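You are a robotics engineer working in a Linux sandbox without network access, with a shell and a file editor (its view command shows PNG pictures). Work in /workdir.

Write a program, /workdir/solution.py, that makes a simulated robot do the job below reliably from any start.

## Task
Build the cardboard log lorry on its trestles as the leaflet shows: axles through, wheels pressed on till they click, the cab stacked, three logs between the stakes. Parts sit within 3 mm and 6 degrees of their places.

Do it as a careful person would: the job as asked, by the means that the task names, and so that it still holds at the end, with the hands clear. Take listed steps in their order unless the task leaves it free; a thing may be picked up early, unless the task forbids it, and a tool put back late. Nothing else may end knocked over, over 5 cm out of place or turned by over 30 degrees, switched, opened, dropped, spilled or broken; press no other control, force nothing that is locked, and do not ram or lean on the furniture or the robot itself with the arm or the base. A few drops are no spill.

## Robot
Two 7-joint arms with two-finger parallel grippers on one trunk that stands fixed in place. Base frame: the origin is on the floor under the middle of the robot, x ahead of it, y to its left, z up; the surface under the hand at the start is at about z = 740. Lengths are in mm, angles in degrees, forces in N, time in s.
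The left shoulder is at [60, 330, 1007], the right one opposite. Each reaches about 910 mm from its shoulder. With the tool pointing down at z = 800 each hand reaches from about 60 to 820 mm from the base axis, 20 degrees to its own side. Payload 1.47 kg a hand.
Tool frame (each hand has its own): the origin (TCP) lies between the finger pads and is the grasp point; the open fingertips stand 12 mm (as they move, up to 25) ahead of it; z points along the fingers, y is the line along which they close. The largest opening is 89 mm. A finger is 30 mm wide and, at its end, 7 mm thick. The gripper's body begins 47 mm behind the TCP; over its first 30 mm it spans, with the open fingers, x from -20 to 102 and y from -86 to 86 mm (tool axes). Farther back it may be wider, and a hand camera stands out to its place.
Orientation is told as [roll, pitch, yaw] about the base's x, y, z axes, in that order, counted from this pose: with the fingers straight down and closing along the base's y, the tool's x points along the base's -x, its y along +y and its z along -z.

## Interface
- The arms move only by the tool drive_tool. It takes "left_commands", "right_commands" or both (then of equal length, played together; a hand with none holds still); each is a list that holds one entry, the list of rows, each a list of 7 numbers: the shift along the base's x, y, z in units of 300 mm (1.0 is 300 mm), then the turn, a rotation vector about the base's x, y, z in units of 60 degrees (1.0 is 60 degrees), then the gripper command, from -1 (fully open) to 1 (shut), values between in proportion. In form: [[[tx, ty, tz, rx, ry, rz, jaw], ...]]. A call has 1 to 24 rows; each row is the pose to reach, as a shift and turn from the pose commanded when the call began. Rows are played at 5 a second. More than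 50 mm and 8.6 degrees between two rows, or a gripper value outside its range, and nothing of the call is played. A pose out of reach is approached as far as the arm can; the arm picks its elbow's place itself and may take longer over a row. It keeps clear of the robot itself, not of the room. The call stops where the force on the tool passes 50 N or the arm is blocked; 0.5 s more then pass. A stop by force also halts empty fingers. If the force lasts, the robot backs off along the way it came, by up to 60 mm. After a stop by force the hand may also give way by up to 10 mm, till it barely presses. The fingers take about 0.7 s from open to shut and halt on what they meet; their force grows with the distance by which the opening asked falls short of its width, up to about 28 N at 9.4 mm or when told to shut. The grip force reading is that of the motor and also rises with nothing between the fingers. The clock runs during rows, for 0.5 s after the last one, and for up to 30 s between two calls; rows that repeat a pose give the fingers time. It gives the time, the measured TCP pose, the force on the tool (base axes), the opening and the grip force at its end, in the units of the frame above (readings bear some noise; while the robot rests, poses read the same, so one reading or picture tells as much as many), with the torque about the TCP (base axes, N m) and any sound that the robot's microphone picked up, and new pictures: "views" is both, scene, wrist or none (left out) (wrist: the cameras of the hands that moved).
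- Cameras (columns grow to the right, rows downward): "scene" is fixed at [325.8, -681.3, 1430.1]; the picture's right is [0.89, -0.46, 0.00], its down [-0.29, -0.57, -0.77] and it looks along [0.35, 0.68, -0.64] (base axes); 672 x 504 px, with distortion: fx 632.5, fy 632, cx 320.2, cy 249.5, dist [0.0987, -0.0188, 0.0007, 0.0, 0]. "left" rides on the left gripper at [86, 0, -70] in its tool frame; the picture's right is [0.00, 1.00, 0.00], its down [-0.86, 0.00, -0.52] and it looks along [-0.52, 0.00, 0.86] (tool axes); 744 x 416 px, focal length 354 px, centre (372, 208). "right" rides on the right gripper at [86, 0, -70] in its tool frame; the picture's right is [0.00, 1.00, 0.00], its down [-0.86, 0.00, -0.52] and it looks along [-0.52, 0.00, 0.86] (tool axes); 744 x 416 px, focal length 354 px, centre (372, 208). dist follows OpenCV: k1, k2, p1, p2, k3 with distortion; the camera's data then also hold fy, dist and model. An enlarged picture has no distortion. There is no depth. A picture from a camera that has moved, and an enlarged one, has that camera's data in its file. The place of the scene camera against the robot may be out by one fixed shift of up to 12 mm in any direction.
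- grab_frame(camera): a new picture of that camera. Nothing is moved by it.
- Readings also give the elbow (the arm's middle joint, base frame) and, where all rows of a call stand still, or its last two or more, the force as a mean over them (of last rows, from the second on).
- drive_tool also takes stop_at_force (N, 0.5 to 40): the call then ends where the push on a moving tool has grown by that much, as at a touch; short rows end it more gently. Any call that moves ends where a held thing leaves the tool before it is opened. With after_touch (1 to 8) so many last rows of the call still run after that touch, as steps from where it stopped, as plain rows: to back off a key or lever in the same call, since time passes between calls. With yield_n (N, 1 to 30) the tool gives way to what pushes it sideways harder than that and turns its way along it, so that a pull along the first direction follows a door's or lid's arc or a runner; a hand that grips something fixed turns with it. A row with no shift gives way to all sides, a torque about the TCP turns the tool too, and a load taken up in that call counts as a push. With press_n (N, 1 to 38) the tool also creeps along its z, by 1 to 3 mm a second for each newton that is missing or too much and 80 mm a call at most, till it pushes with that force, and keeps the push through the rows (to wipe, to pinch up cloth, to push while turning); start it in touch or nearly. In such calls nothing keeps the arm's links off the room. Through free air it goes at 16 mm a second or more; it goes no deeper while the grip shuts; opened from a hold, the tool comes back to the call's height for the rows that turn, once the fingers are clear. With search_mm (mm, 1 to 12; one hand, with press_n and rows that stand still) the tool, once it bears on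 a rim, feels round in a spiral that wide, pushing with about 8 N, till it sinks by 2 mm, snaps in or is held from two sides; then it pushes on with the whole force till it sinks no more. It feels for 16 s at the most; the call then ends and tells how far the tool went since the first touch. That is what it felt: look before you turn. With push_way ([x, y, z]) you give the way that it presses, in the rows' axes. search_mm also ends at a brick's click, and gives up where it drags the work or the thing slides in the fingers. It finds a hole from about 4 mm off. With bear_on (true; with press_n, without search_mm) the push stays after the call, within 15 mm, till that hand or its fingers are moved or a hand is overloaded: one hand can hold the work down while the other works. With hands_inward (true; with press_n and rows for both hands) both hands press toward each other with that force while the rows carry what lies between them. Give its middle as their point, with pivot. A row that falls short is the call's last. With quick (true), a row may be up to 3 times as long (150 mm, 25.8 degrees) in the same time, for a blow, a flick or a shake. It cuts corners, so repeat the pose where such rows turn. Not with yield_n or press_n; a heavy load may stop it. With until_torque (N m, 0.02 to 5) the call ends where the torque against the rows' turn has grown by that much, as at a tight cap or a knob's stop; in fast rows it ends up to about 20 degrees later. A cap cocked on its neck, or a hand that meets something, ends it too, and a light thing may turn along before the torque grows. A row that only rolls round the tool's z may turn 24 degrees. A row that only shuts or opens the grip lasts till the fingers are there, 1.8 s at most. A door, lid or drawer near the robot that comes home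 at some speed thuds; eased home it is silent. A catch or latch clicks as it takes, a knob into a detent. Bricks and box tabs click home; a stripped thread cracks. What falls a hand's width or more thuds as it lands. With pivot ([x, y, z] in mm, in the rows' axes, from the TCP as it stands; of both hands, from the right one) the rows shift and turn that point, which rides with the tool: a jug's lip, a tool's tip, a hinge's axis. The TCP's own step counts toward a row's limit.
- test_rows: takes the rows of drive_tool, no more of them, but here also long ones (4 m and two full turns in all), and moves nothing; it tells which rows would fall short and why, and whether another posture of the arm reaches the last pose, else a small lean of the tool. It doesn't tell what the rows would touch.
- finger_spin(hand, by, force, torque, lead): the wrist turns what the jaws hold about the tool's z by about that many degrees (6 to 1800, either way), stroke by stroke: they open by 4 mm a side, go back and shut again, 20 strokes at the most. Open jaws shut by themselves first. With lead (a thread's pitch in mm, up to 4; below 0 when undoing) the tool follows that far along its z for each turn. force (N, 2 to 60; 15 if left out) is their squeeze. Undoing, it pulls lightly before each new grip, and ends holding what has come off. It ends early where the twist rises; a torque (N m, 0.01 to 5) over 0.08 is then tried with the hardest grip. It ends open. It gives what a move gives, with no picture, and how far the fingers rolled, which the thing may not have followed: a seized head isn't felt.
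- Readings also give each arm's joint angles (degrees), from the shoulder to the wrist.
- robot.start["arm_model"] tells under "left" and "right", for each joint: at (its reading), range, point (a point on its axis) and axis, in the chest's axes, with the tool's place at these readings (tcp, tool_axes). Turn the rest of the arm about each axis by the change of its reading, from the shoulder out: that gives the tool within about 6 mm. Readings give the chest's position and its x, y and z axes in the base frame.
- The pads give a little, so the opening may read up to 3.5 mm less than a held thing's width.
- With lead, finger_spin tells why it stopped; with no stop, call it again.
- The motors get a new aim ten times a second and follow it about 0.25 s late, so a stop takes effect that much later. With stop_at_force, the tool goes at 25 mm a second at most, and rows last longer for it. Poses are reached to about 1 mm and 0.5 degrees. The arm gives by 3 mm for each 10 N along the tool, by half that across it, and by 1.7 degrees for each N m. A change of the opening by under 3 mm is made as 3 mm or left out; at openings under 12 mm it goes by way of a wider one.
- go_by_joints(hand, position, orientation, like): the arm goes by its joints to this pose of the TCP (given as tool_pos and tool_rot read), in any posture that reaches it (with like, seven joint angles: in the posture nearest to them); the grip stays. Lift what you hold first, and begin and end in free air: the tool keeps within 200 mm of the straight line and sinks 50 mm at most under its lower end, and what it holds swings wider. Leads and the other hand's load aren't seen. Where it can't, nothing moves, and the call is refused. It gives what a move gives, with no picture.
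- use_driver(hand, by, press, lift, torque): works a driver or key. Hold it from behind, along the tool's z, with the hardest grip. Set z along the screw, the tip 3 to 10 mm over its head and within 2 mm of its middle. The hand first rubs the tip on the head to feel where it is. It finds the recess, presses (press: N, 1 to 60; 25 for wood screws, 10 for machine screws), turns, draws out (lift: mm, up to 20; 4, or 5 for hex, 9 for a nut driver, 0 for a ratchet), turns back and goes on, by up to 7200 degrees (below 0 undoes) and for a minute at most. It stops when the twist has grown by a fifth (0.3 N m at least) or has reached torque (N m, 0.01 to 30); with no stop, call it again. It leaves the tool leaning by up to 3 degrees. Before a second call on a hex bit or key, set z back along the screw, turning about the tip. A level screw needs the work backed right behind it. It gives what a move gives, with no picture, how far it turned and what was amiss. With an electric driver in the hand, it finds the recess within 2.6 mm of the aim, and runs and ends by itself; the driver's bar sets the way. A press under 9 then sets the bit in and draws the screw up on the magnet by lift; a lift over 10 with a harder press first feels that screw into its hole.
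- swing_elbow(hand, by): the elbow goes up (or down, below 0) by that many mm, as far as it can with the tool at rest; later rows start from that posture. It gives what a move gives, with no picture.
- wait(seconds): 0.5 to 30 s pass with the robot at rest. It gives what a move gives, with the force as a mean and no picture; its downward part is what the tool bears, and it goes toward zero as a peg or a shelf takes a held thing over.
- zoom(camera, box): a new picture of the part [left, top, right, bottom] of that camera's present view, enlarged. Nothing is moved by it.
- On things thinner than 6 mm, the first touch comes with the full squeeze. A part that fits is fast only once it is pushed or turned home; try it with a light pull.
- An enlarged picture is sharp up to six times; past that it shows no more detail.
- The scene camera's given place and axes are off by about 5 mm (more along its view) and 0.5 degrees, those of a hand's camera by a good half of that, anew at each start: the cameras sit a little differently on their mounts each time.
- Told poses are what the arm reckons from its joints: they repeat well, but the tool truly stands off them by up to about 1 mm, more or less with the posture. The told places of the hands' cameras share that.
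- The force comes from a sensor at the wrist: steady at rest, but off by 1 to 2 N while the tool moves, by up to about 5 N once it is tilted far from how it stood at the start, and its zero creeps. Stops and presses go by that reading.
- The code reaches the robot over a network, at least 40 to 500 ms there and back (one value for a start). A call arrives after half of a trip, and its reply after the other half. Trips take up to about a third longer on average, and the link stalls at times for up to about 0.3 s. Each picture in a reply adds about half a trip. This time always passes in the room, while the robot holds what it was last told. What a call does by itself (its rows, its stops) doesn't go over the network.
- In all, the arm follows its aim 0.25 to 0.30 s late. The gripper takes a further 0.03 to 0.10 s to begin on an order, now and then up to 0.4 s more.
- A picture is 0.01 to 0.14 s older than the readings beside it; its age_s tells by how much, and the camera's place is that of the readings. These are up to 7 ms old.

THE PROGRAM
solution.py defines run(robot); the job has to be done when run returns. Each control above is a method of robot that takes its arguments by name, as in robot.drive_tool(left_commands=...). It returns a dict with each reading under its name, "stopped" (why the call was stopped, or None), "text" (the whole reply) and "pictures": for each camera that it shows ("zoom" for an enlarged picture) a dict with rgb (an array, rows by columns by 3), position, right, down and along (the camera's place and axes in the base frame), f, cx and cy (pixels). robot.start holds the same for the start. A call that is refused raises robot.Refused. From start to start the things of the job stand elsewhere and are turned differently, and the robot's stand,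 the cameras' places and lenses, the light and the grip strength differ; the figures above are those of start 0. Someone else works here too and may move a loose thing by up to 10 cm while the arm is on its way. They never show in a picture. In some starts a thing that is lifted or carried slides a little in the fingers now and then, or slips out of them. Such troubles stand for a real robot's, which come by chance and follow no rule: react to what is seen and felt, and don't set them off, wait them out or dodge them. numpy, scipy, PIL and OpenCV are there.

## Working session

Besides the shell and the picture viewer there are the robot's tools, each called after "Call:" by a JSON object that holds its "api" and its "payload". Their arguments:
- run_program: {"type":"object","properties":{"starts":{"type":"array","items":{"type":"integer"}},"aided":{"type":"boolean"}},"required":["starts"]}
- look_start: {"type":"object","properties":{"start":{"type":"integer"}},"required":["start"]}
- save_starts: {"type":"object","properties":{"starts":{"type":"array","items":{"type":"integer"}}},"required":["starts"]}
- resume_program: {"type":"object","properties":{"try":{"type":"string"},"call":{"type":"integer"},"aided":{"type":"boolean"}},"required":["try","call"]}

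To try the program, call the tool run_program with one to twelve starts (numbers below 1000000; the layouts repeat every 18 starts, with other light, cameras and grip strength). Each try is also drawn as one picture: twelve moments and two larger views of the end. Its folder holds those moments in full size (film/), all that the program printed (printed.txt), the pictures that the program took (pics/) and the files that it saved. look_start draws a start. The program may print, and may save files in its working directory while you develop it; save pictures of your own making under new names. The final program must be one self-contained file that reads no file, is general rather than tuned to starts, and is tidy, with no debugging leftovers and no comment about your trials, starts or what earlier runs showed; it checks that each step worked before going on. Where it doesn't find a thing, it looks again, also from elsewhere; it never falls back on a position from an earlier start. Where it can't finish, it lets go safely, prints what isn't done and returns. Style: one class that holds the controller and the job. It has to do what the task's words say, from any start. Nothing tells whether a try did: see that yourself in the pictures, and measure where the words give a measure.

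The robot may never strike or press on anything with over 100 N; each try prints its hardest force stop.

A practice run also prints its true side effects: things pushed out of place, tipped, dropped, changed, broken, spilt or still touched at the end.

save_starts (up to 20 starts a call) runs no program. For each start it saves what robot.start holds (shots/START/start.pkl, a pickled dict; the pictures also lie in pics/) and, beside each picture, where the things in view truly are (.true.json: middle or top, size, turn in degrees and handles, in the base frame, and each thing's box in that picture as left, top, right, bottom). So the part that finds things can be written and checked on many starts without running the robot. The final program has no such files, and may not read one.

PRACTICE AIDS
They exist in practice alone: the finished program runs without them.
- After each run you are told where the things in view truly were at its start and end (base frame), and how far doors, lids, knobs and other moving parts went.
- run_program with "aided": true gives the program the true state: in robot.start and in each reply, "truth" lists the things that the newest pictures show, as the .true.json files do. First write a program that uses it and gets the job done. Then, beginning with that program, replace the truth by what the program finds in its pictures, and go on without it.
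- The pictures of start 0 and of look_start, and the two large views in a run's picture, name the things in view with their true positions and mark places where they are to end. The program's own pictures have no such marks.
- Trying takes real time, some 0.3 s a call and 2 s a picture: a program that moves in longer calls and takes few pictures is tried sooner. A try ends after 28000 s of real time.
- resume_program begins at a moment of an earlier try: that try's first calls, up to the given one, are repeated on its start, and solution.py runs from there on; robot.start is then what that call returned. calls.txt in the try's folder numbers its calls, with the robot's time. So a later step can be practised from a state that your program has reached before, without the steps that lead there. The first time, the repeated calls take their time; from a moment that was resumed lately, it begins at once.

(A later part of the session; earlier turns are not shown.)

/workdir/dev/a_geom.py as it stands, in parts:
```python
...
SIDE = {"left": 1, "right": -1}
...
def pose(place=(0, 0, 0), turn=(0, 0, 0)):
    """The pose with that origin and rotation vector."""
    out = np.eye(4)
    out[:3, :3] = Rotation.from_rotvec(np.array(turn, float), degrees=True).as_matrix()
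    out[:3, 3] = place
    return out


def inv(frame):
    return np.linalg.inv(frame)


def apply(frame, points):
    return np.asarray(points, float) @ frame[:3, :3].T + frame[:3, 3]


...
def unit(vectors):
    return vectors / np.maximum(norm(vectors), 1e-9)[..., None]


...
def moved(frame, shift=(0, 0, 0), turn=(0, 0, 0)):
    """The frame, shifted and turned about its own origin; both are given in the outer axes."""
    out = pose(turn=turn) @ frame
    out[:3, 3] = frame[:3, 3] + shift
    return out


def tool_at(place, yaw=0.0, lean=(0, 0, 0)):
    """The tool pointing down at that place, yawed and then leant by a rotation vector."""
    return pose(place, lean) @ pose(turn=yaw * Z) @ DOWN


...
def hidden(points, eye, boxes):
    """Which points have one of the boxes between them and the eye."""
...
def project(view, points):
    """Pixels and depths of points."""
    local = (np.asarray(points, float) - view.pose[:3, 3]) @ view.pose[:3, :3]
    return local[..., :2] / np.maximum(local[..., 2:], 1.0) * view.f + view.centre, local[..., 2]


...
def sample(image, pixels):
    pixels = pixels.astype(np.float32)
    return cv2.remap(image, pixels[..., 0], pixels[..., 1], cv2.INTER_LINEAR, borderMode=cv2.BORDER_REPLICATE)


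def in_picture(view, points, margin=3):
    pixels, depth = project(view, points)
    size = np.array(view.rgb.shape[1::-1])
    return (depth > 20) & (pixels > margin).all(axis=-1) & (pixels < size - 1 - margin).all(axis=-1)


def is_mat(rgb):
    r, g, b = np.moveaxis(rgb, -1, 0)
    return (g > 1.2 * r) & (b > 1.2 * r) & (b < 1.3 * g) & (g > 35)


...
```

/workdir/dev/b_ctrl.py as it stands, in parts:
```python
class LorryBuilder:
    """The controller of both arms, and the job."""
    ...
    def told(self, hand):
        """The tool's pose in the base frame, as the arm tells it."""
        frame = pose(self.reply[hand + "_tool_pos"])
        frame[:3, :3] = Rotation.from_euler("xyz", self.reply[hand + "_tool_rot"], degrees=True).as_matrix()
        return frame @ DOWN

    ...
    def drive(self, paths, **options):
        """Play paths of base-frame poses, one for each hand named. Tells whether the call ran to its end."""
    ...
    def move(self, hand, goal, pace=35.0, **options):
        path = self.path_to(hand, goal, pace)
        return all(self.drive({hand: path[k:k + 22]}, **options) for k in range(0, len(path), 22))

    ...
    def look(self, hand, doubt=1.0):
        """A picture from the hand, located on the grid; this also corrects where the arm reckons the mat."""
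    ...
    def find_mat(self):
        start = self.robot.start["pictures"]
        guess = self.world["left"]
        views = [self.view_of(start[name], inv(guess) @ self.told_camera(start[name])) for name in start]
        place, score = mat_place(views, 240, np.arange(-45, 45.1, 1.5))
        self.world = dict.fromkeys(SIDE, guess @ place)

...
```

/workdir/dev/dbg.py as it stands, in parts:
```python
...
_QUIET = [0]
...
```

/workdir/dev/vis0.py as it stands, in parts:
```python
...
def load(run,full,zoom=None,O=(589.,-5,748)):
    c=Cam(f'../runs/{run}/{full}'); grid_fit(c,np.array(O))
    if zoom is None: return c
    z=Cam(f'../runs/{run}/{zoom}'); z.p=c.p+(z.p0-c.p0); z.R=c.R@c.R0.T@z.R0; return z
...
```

View /workdir/runs/008_start15/film.png

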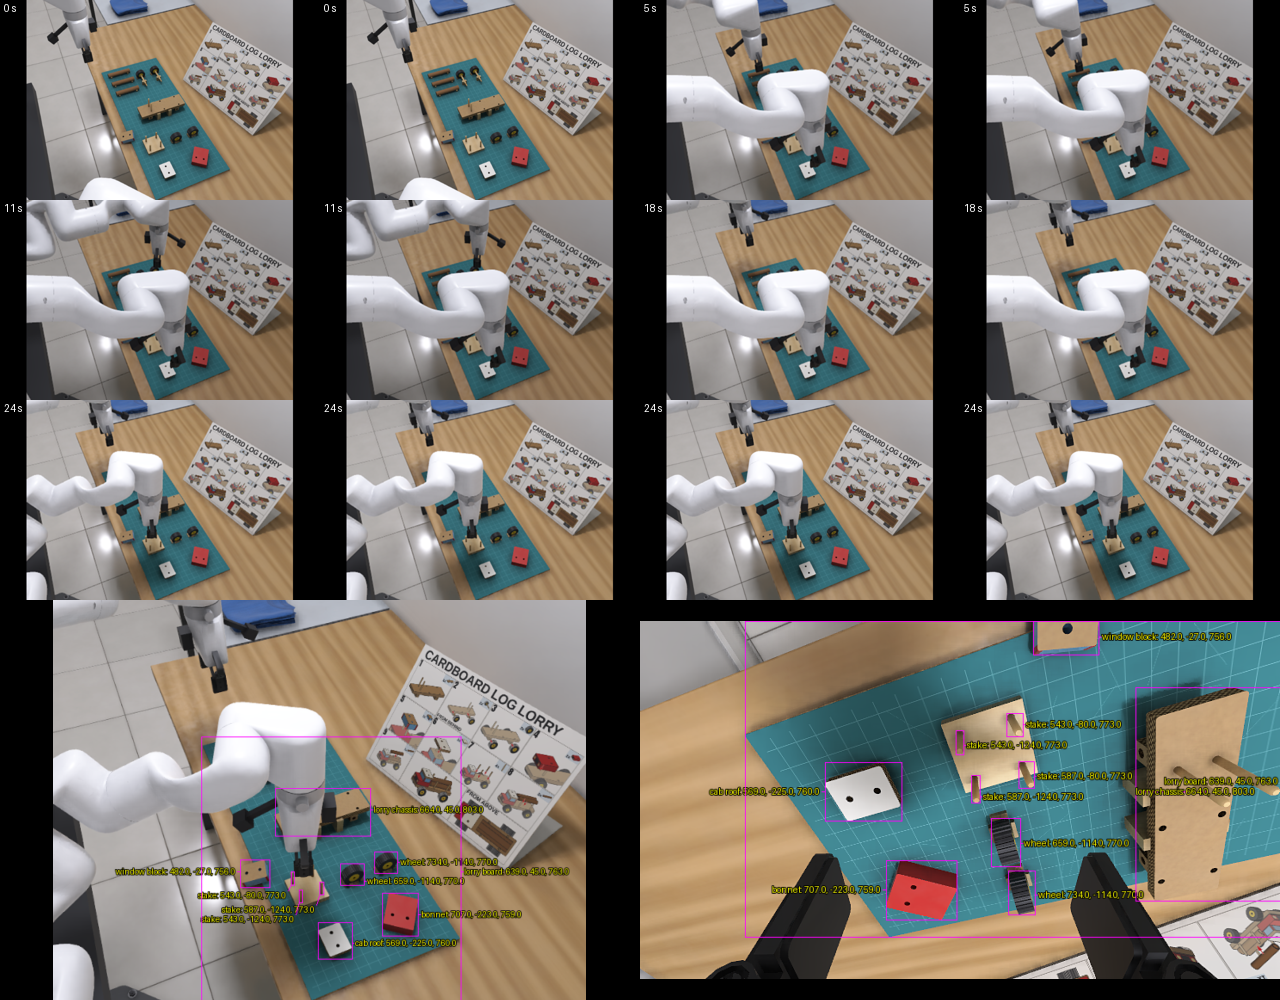

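```bash
cd /workdir/dev; cat > data.py <<'E'
import pickle,glob,json
def truth(s):
    T={}
    for c in('scene','left','right'):
        for t in json.load(open(f'/workdir/shots/{s}/pics/000_{c}.true.json'))['things']: T[(t['name'],tuple(t['centre']))]=t
    T=list(T.values()); ch=[t for t in T if t['name']=='lorry chassis'][0]['centre']
    for t in T: t['p']=np.array(t['centre'])-[ch[0]-25,ch[1],748]
    return T
def sets():
    for f in sorted(glob.glob('/workdir/runs/00[78]_start*/views.pkl')):
        s=int(f.split('start')[1].split('/')[0]); V,W=pickle.load(open(f,'rb'))
        for v in V: v.rgb=v.rgb.astype(np.float32)
        yield s,V,truth(s)
E
cat > t_col.py <<'E'
exec(open('a_geom.py').read()); exec(open('data.py').read())
np.set_printoptions(precision=2,suppress=True,linewidth=200)
C={}
for s,V,T in sets():
    g={t['name']:t for t in T}
    w=g['window block']
    for v in V:
        m=np.median(v.rgb[is_mat(v.rgb)],axis=0); eye=v.pose[:3,3]
        C.setdefault('matabs',[]).append(m)
        P={'bonnet':g['bonnet']['p']+[0,0,11],'wintop':w['p']+[0,0,10],'roof':(-70,-270,17),'log':(-72,235,23),'logside':np.array((-72,235,13))+unit((eye-(-72,235,13))*[0,1,1])*10,'tyre':(20,-159,43),'hub':(26,-159+9*np.sign(eye[1]+159),25),'stake':(-96,-125,35),'staketop':(-96,-125,49.5),'holder':(-74,-147,12),'deck':(60,0,45),'table':(0,380,-8),'shaft':(95,215,22)}
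        if w['tilt']==0:
            F=pose(w['p'],(0,0,w['yaw'])); e=apply(inv(F),eye); P['winside']=apply(F,(26*np.sign(e[0]),0,2) if abs(e[0])>abs(e[1]) else (0,20*np.sign(e[1]),2))
        for k,p in P.items():
            p=np.array([p],float)
            if in_picture(v,p)[0] and not hidden(p,eye,v.blockers)[0] and np.sign(p[0,1]+1e-3)*SIDE[v.hand]>0:
                C.setdefault(k,[]).append(sample(v.rgb,project(v,p)[0][None])[0,0]/m)
print('matabs',np.percentile(C.pop('matabs'),[0,50,100],axis=0))
for k,c in C.items():
    c=np.array(c)*[60,135,140]; f=np.column_stack([c.max(1),c[:,1]/c[:,0],c[:,2]/c[:,0]])
    print(k,len(c),'med',np.median(c,0).round(),'max',np.percentile(f[:,0],[5,50,95]).round(),'g/r',np.percentile(f[:,1],[5,50,95]),'b/r',np.percentile(f[:,2],[5,50,95]))
E
python3 t_col.py
```

```text
matabs [[ 53.  105.  110. ]
 [ 61.  123.5 135. ]
 [ 76.  159.  177. ]]
log 32 med [138. 115.  79.] max [123. 138. 158.] g/r [0.8  0.83 0.86] b/r [0.54 0.56 0.58]
logside 32 med [130. 108.  73.] max [119. 130. 147.] g/r [0.8  0.83 0.85] b/r [0.54 0.56 0.58]
table 16 med [190. 171. 116.] max [180. 190. 212.] g/r [0.87 0.9  0.92] b/r [0.58 0.61 0.64]
shaft 32 med [195. 187. 131.] max [173. 195. 209.] g/r [0.93 0.95 0.97] b/r [0.65 0.67 0.69]
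deck 24 med [196. 184. 132.] max [185. 196. 205.] g/r [0.93 0.94 0.96] b/r [0.66 0.68 0.69]
bonnet 30 med [206.  68.  63.] max [169. 206. 221.] g/r [0.32 0.34 0.5 ] b/r [0.29 0.31 0.49]
wintop 27 med [170. 157. 109.] max [115. 170. 189.] g/r [0.88 0.92 0.94] b/r [0.6  0.64 0.69]
roof 32 med [216. 240. 226.] max [209. 240. 270.] g/r [1.07 1.1  1.12] b/r [1.01 1.04 1.09]
tyre 32 med [40. 46. 49.] max [ 37.  49. 102.] g/r [1.09 1.13 1.43] b/r [1.14 1.18 1.49]
hub 32 med [114. 130.  61.] max [ 81. 130. 159.] g/r [0.98 1.01 1.29] b/r [0.22 0.46 1.18]
stake 32 med [132. 122.  79.] max [120. 134. 165.] g/r [0.89 0.92 1.51] b/r [0.57 0.59 1.43]
staketop 32 med [218. 214. 160.] max [164. 219. 237.] g/r [0.95 0.98 1.07] b/r [0.67 0.72 0.82]
holder 32 med [208. 205. 153.] max [139. 208. 223.] g/r [0.94 0.97 1.01] b/r [0.66 0.72 0.76]
winside 23 med [ 54.  91. 107.] max [ 86. 107. 136.] g/r [1.27 1.78 1.9 ] b/r [1.36 2.17 2.34]
```

```bash
cd /workdir/dev; cat > e6.py <<'E'
def run(robot):
    b=LorryBuilder(robot); b.find_mat(); _QUIET[0]=1
    L='left'
    b.move('right',tool_at((-100,-320,260),0))
    g=tool_at((20,110,60),90,(-10,0,0))
    b.move(L,moved(g,(0,0,120))); b.look(L,8); b.move(L,g); b.look(L,3); b.move(L,g); v=b.look(L)
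    W=b.world[L].copy(); a0=b.aim[L].copy(); c0=v.pose.copy(); t0=b.told(L)
    out=[]
    for d in [(0.25*k,0,0) for k in range(1,8)]+[(1.75-0.25*k,0,0) for k in range(1,6)]+[(0,0,-k) for k in range(0,12)]:
        b.drive({L:[moved(a0,d)]})
        v=b.look(L); b.world[L]=W
        cam=(v.pose@inv(b.mount[L]))[:3,3]-(c0@inv(b.mount[L]))[:3,3]
        print(np.array(d,float),'told',(b.told(L)-t0)[:3,3],'cam',cam,b.reply['left_joint angles'])
E
cat a_geom.py b_ctrl.py dbg.py e6.py > ../solution.py
```

```text
(no output)
```

Call:
{"api": "run_program", "payload": {"starts": [5]}}

```text
start 5: the program ran to its end; ended at 33 s after 55 calls; force stops 0; side effects: none; picture: runs/009_start5/film.png
truly, at the start (base frame, mm): wheel axle middle [659.0, 197.0, 770.0], turned -92.0 degrees; wheel axle middle [734.0, 197.0, 770.0], turned -92.0 degrees; bonnet middle [757.0, -247.0, 759.0], turned -132.0 degrees; window block middle [500.0, -246.0, 758.0], turned 41.0 degrees; cab roof middle [569.0, -275.0, 760.0], turned -90.0 degrees; stake middle [587.0, -130.0, 773.0], turned -90.0 degrees; stake middle [587.0, -174.0, 773.0], turned -90.0 degrees; stake middle [543.0, -130.0, 773.0], turned -90.0 degrees; stake middle [543.0, -174.0, 773.0], turned -90.0 degrees; log middle [567.0, 295.0, 761.0], turned -90.0 degrees; log middle [567.0, 230.0, 761.0], turned -90.0 degrees; log middle [567.0, 165.0, 761.0], turned -90.0 degrees; wheel middle [659.0, -164.0, 770.0], turned 105.0 degrees; wheel middle [734.0, -164.0, 770.0], turned 105.0 degrees; lorry chassis middle [664.0, -5.0, 803.0], turned -90.0 degrees; lorry board middle [639.0, -5.0, 763.0], turned -90.0 degrees
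truly, at the end (base frame, mm): wheel axle middle [659.0, 197.0, 770.0], turned -92.0 degrees; wheel axle middle [734.0, 197.0, 770.0], turned -92.0 degrees; bonnet middle [757.0, -247.0, 759.0], turned -132.0 degrees; window block middle [500.0, -246.0, 758.0], turned 41.0 degrees; cab roof middle [569.0, -275.0, 760.0], turned -90.0 degrees; stake middle [587.0, -130.0, 773.0], turned -90.0 degrees; stake middle [587.0, -174.0, 773.0], turned -90.0 degrees; stake middle [543.0, -130.0, 773.0], turned -90.0 degrees; stake middle [543.0, -174.0, 773.0], turned -90.0 degrees; log middle [567.0, 295.0, 761.0], turned -90.0 degrees; log middle [567.0, 230.0, 761.0], turned -90.0 degrees; log middle [567.0, 165.0, 761.0], turned -90.0 degrees; wheel middle [659.0, -164.0, 770.0], turned 105.0 degrees; wheel middle [734.0, -164.0, 770.0], turned 105.0 degrees; lorry chassis middle [664.0, -5.0, 803.0], turned -90.0 degrees; lorry board middle [639.0, -5.0, 763.0], turned -90.0 degrees
d [0. 0. 0.] cam [ 0.    0.01 -0.05] [30.4, 41.7, -16.3, 86.6, 25.8, 52.7, -87.2]
[0.5 0.  0. ] told [0. 0. 0.] cam [ 0.   -0.   -0.05] [30.4, 41.7, -16.3, 86.6, 25.8, 52.7, -87.2]
[0.75 0.   0.  ] told [0. 0. 0.] cam [-0.01 -0.01 -0.05] [30.4, 41.7, -16.3, 86.6, 25.8, 52.7, -87.2]
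[1. 0. 0.] told [ 0.8  0.5 -0.1] cam [ 0.86  0.46 -0.08] [30.3, 41.9, -16.3, 86.3, 25.8, 52.8, -87.2]
[1.25 0.   0.  ] told [ 0.9  0.4 -0.1] cam [ 0.92  0.28 -0.07] [30.3, 41.9, -16.3, 86.3, 25.8, 52.8, -87.2]
[1.5 0.  0. ] told [0.9 0.4 0. ] cam [ 0.92  0.27 -0.05] [30.3, 41.9, -16.3, 86.3, 25.8, 52.8, -87.2]
[1.75 0.   0.  ] told [0.9 0.4 0. ] cam [ 0.92  0.27 -0.06] [30.3, 41.9, -16.3, 86.3, 25.8, 52.8, -87.2]
[1.5 0.  0. ] told [0.9 0.4 0. ] cam [ 0.93  0.28 -0.05] [30.3, 41.9, -16.3, 86.3, 25.8, 52.8, -87.2]
[1.25 0.   0.  ] told [ 0.9  0.4 -0.1] cam [ 0.94  0.3  -0.06] [30.3, 41.9, -16.3, 86.3, 25.8, 52.8, -87.2]
[1. 0. 0.] told [ 0.9  0.4 -0.1] cam [ 0.93  0.3  -0.07] [30.3, 41.9, -16.3, 86.3, 25.8, 52.8, -87.2]
[0.75 0.   0.  ] told [ 0.9  0.4 -0.1] cam [ 0.92  0.27 -0.07] [30.3, 41.9, -16.3, 86.3, 25.8, 52.8, -87.2]
[0.5 0.  0. ] told [-0.2  0.   0. ] cam [-0.05 -0.18 -0.03] [30.4, 41.7, -16.2, 86.6, 25.7, 52.7, -87.2]
[0. 0. 0.] told [-0.2  0.1 -0.1] cam [-0.04 -0.05 -0.07] [30.4, 41.7, -16.3, 86.6, 25.8, 52.7, -87.2]
[ 0.  0. -1.] told [ 0.   0.  -1.3] cam [-0.04 -0.   -1.17] [30.4, 41.8, -16.2, 86.6, 25.8, 52.6, -87.2]
[ 0.  0. -2.] told [ 0.1  0.  -2.3] cam [-0.07 -0.   -2.23] [30.4, 41.9, -16.2, 86.6, 25.8, 52.5, -87.3]
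[ 0.  0. -3.] told [-0.1 -0.1 -3.2] cam [-0.09  0.03 -3.3 ] [30.3, 42.0, -16.1, 86.7, 25.8, 52.3, -87.3]
[ 0.  0. -4.] told [-0.1  0.  -4.3] cam [-0.1   0.01 -4.35] [30.3, 42.1, -16.1, 86.7, 25.9, 52.2, -87.4]
[ 0.  0. -5.] told [ 0.   0.  -5.3] cam [-0.11  0.01 -5.39] [30.3, 42.2, -16.0, 86.7, 25.9, 52.1, -87.4]
[ 0.  0. -6.] told [ 0.   0.1 -6.4] cam [-0.18  0.01 -6.47] [30.3, 42.2, -16.0, 86.7, 25.9, 52.0, -87.4]
[ 0.  0. -7.] told [-0.3  0.2 -7.6] cam [-0.19  0.01 -7.52] [30.2, 42.3, -16.0, 86.8, 26.0, 51.9, -87.5]
[ 0.  0. -8.] told [ 0.   0.2 -8.5] cam [-0.2   0.04 -8.57] [30.2, 42.4, -15.9, 86.8, 26.0, 51.8, -87.5]
[ 0.  0. -9.] told [-0.3  0.1 -9.6] cam [-0.22  0.04 -9.64] [30.2, 42.5, -15.9, 86.8, 26.0, 51.6, -87.5]
[  0.   0. -10.] told [ -0.1   0.3 -10.8] cam [ -0.25   0.07 -10.71] [30.2, 42.6, -15.8, 86.8, 26.1, 51.5, -87.6]
[  0.   0. -11.] told [ -0.3   0.2 -11.8] cam [ -0.29   0.06 -11.75] [30.2, 42.7, -15.8, 86.9, 26.1, 51.4, -87.6]
```

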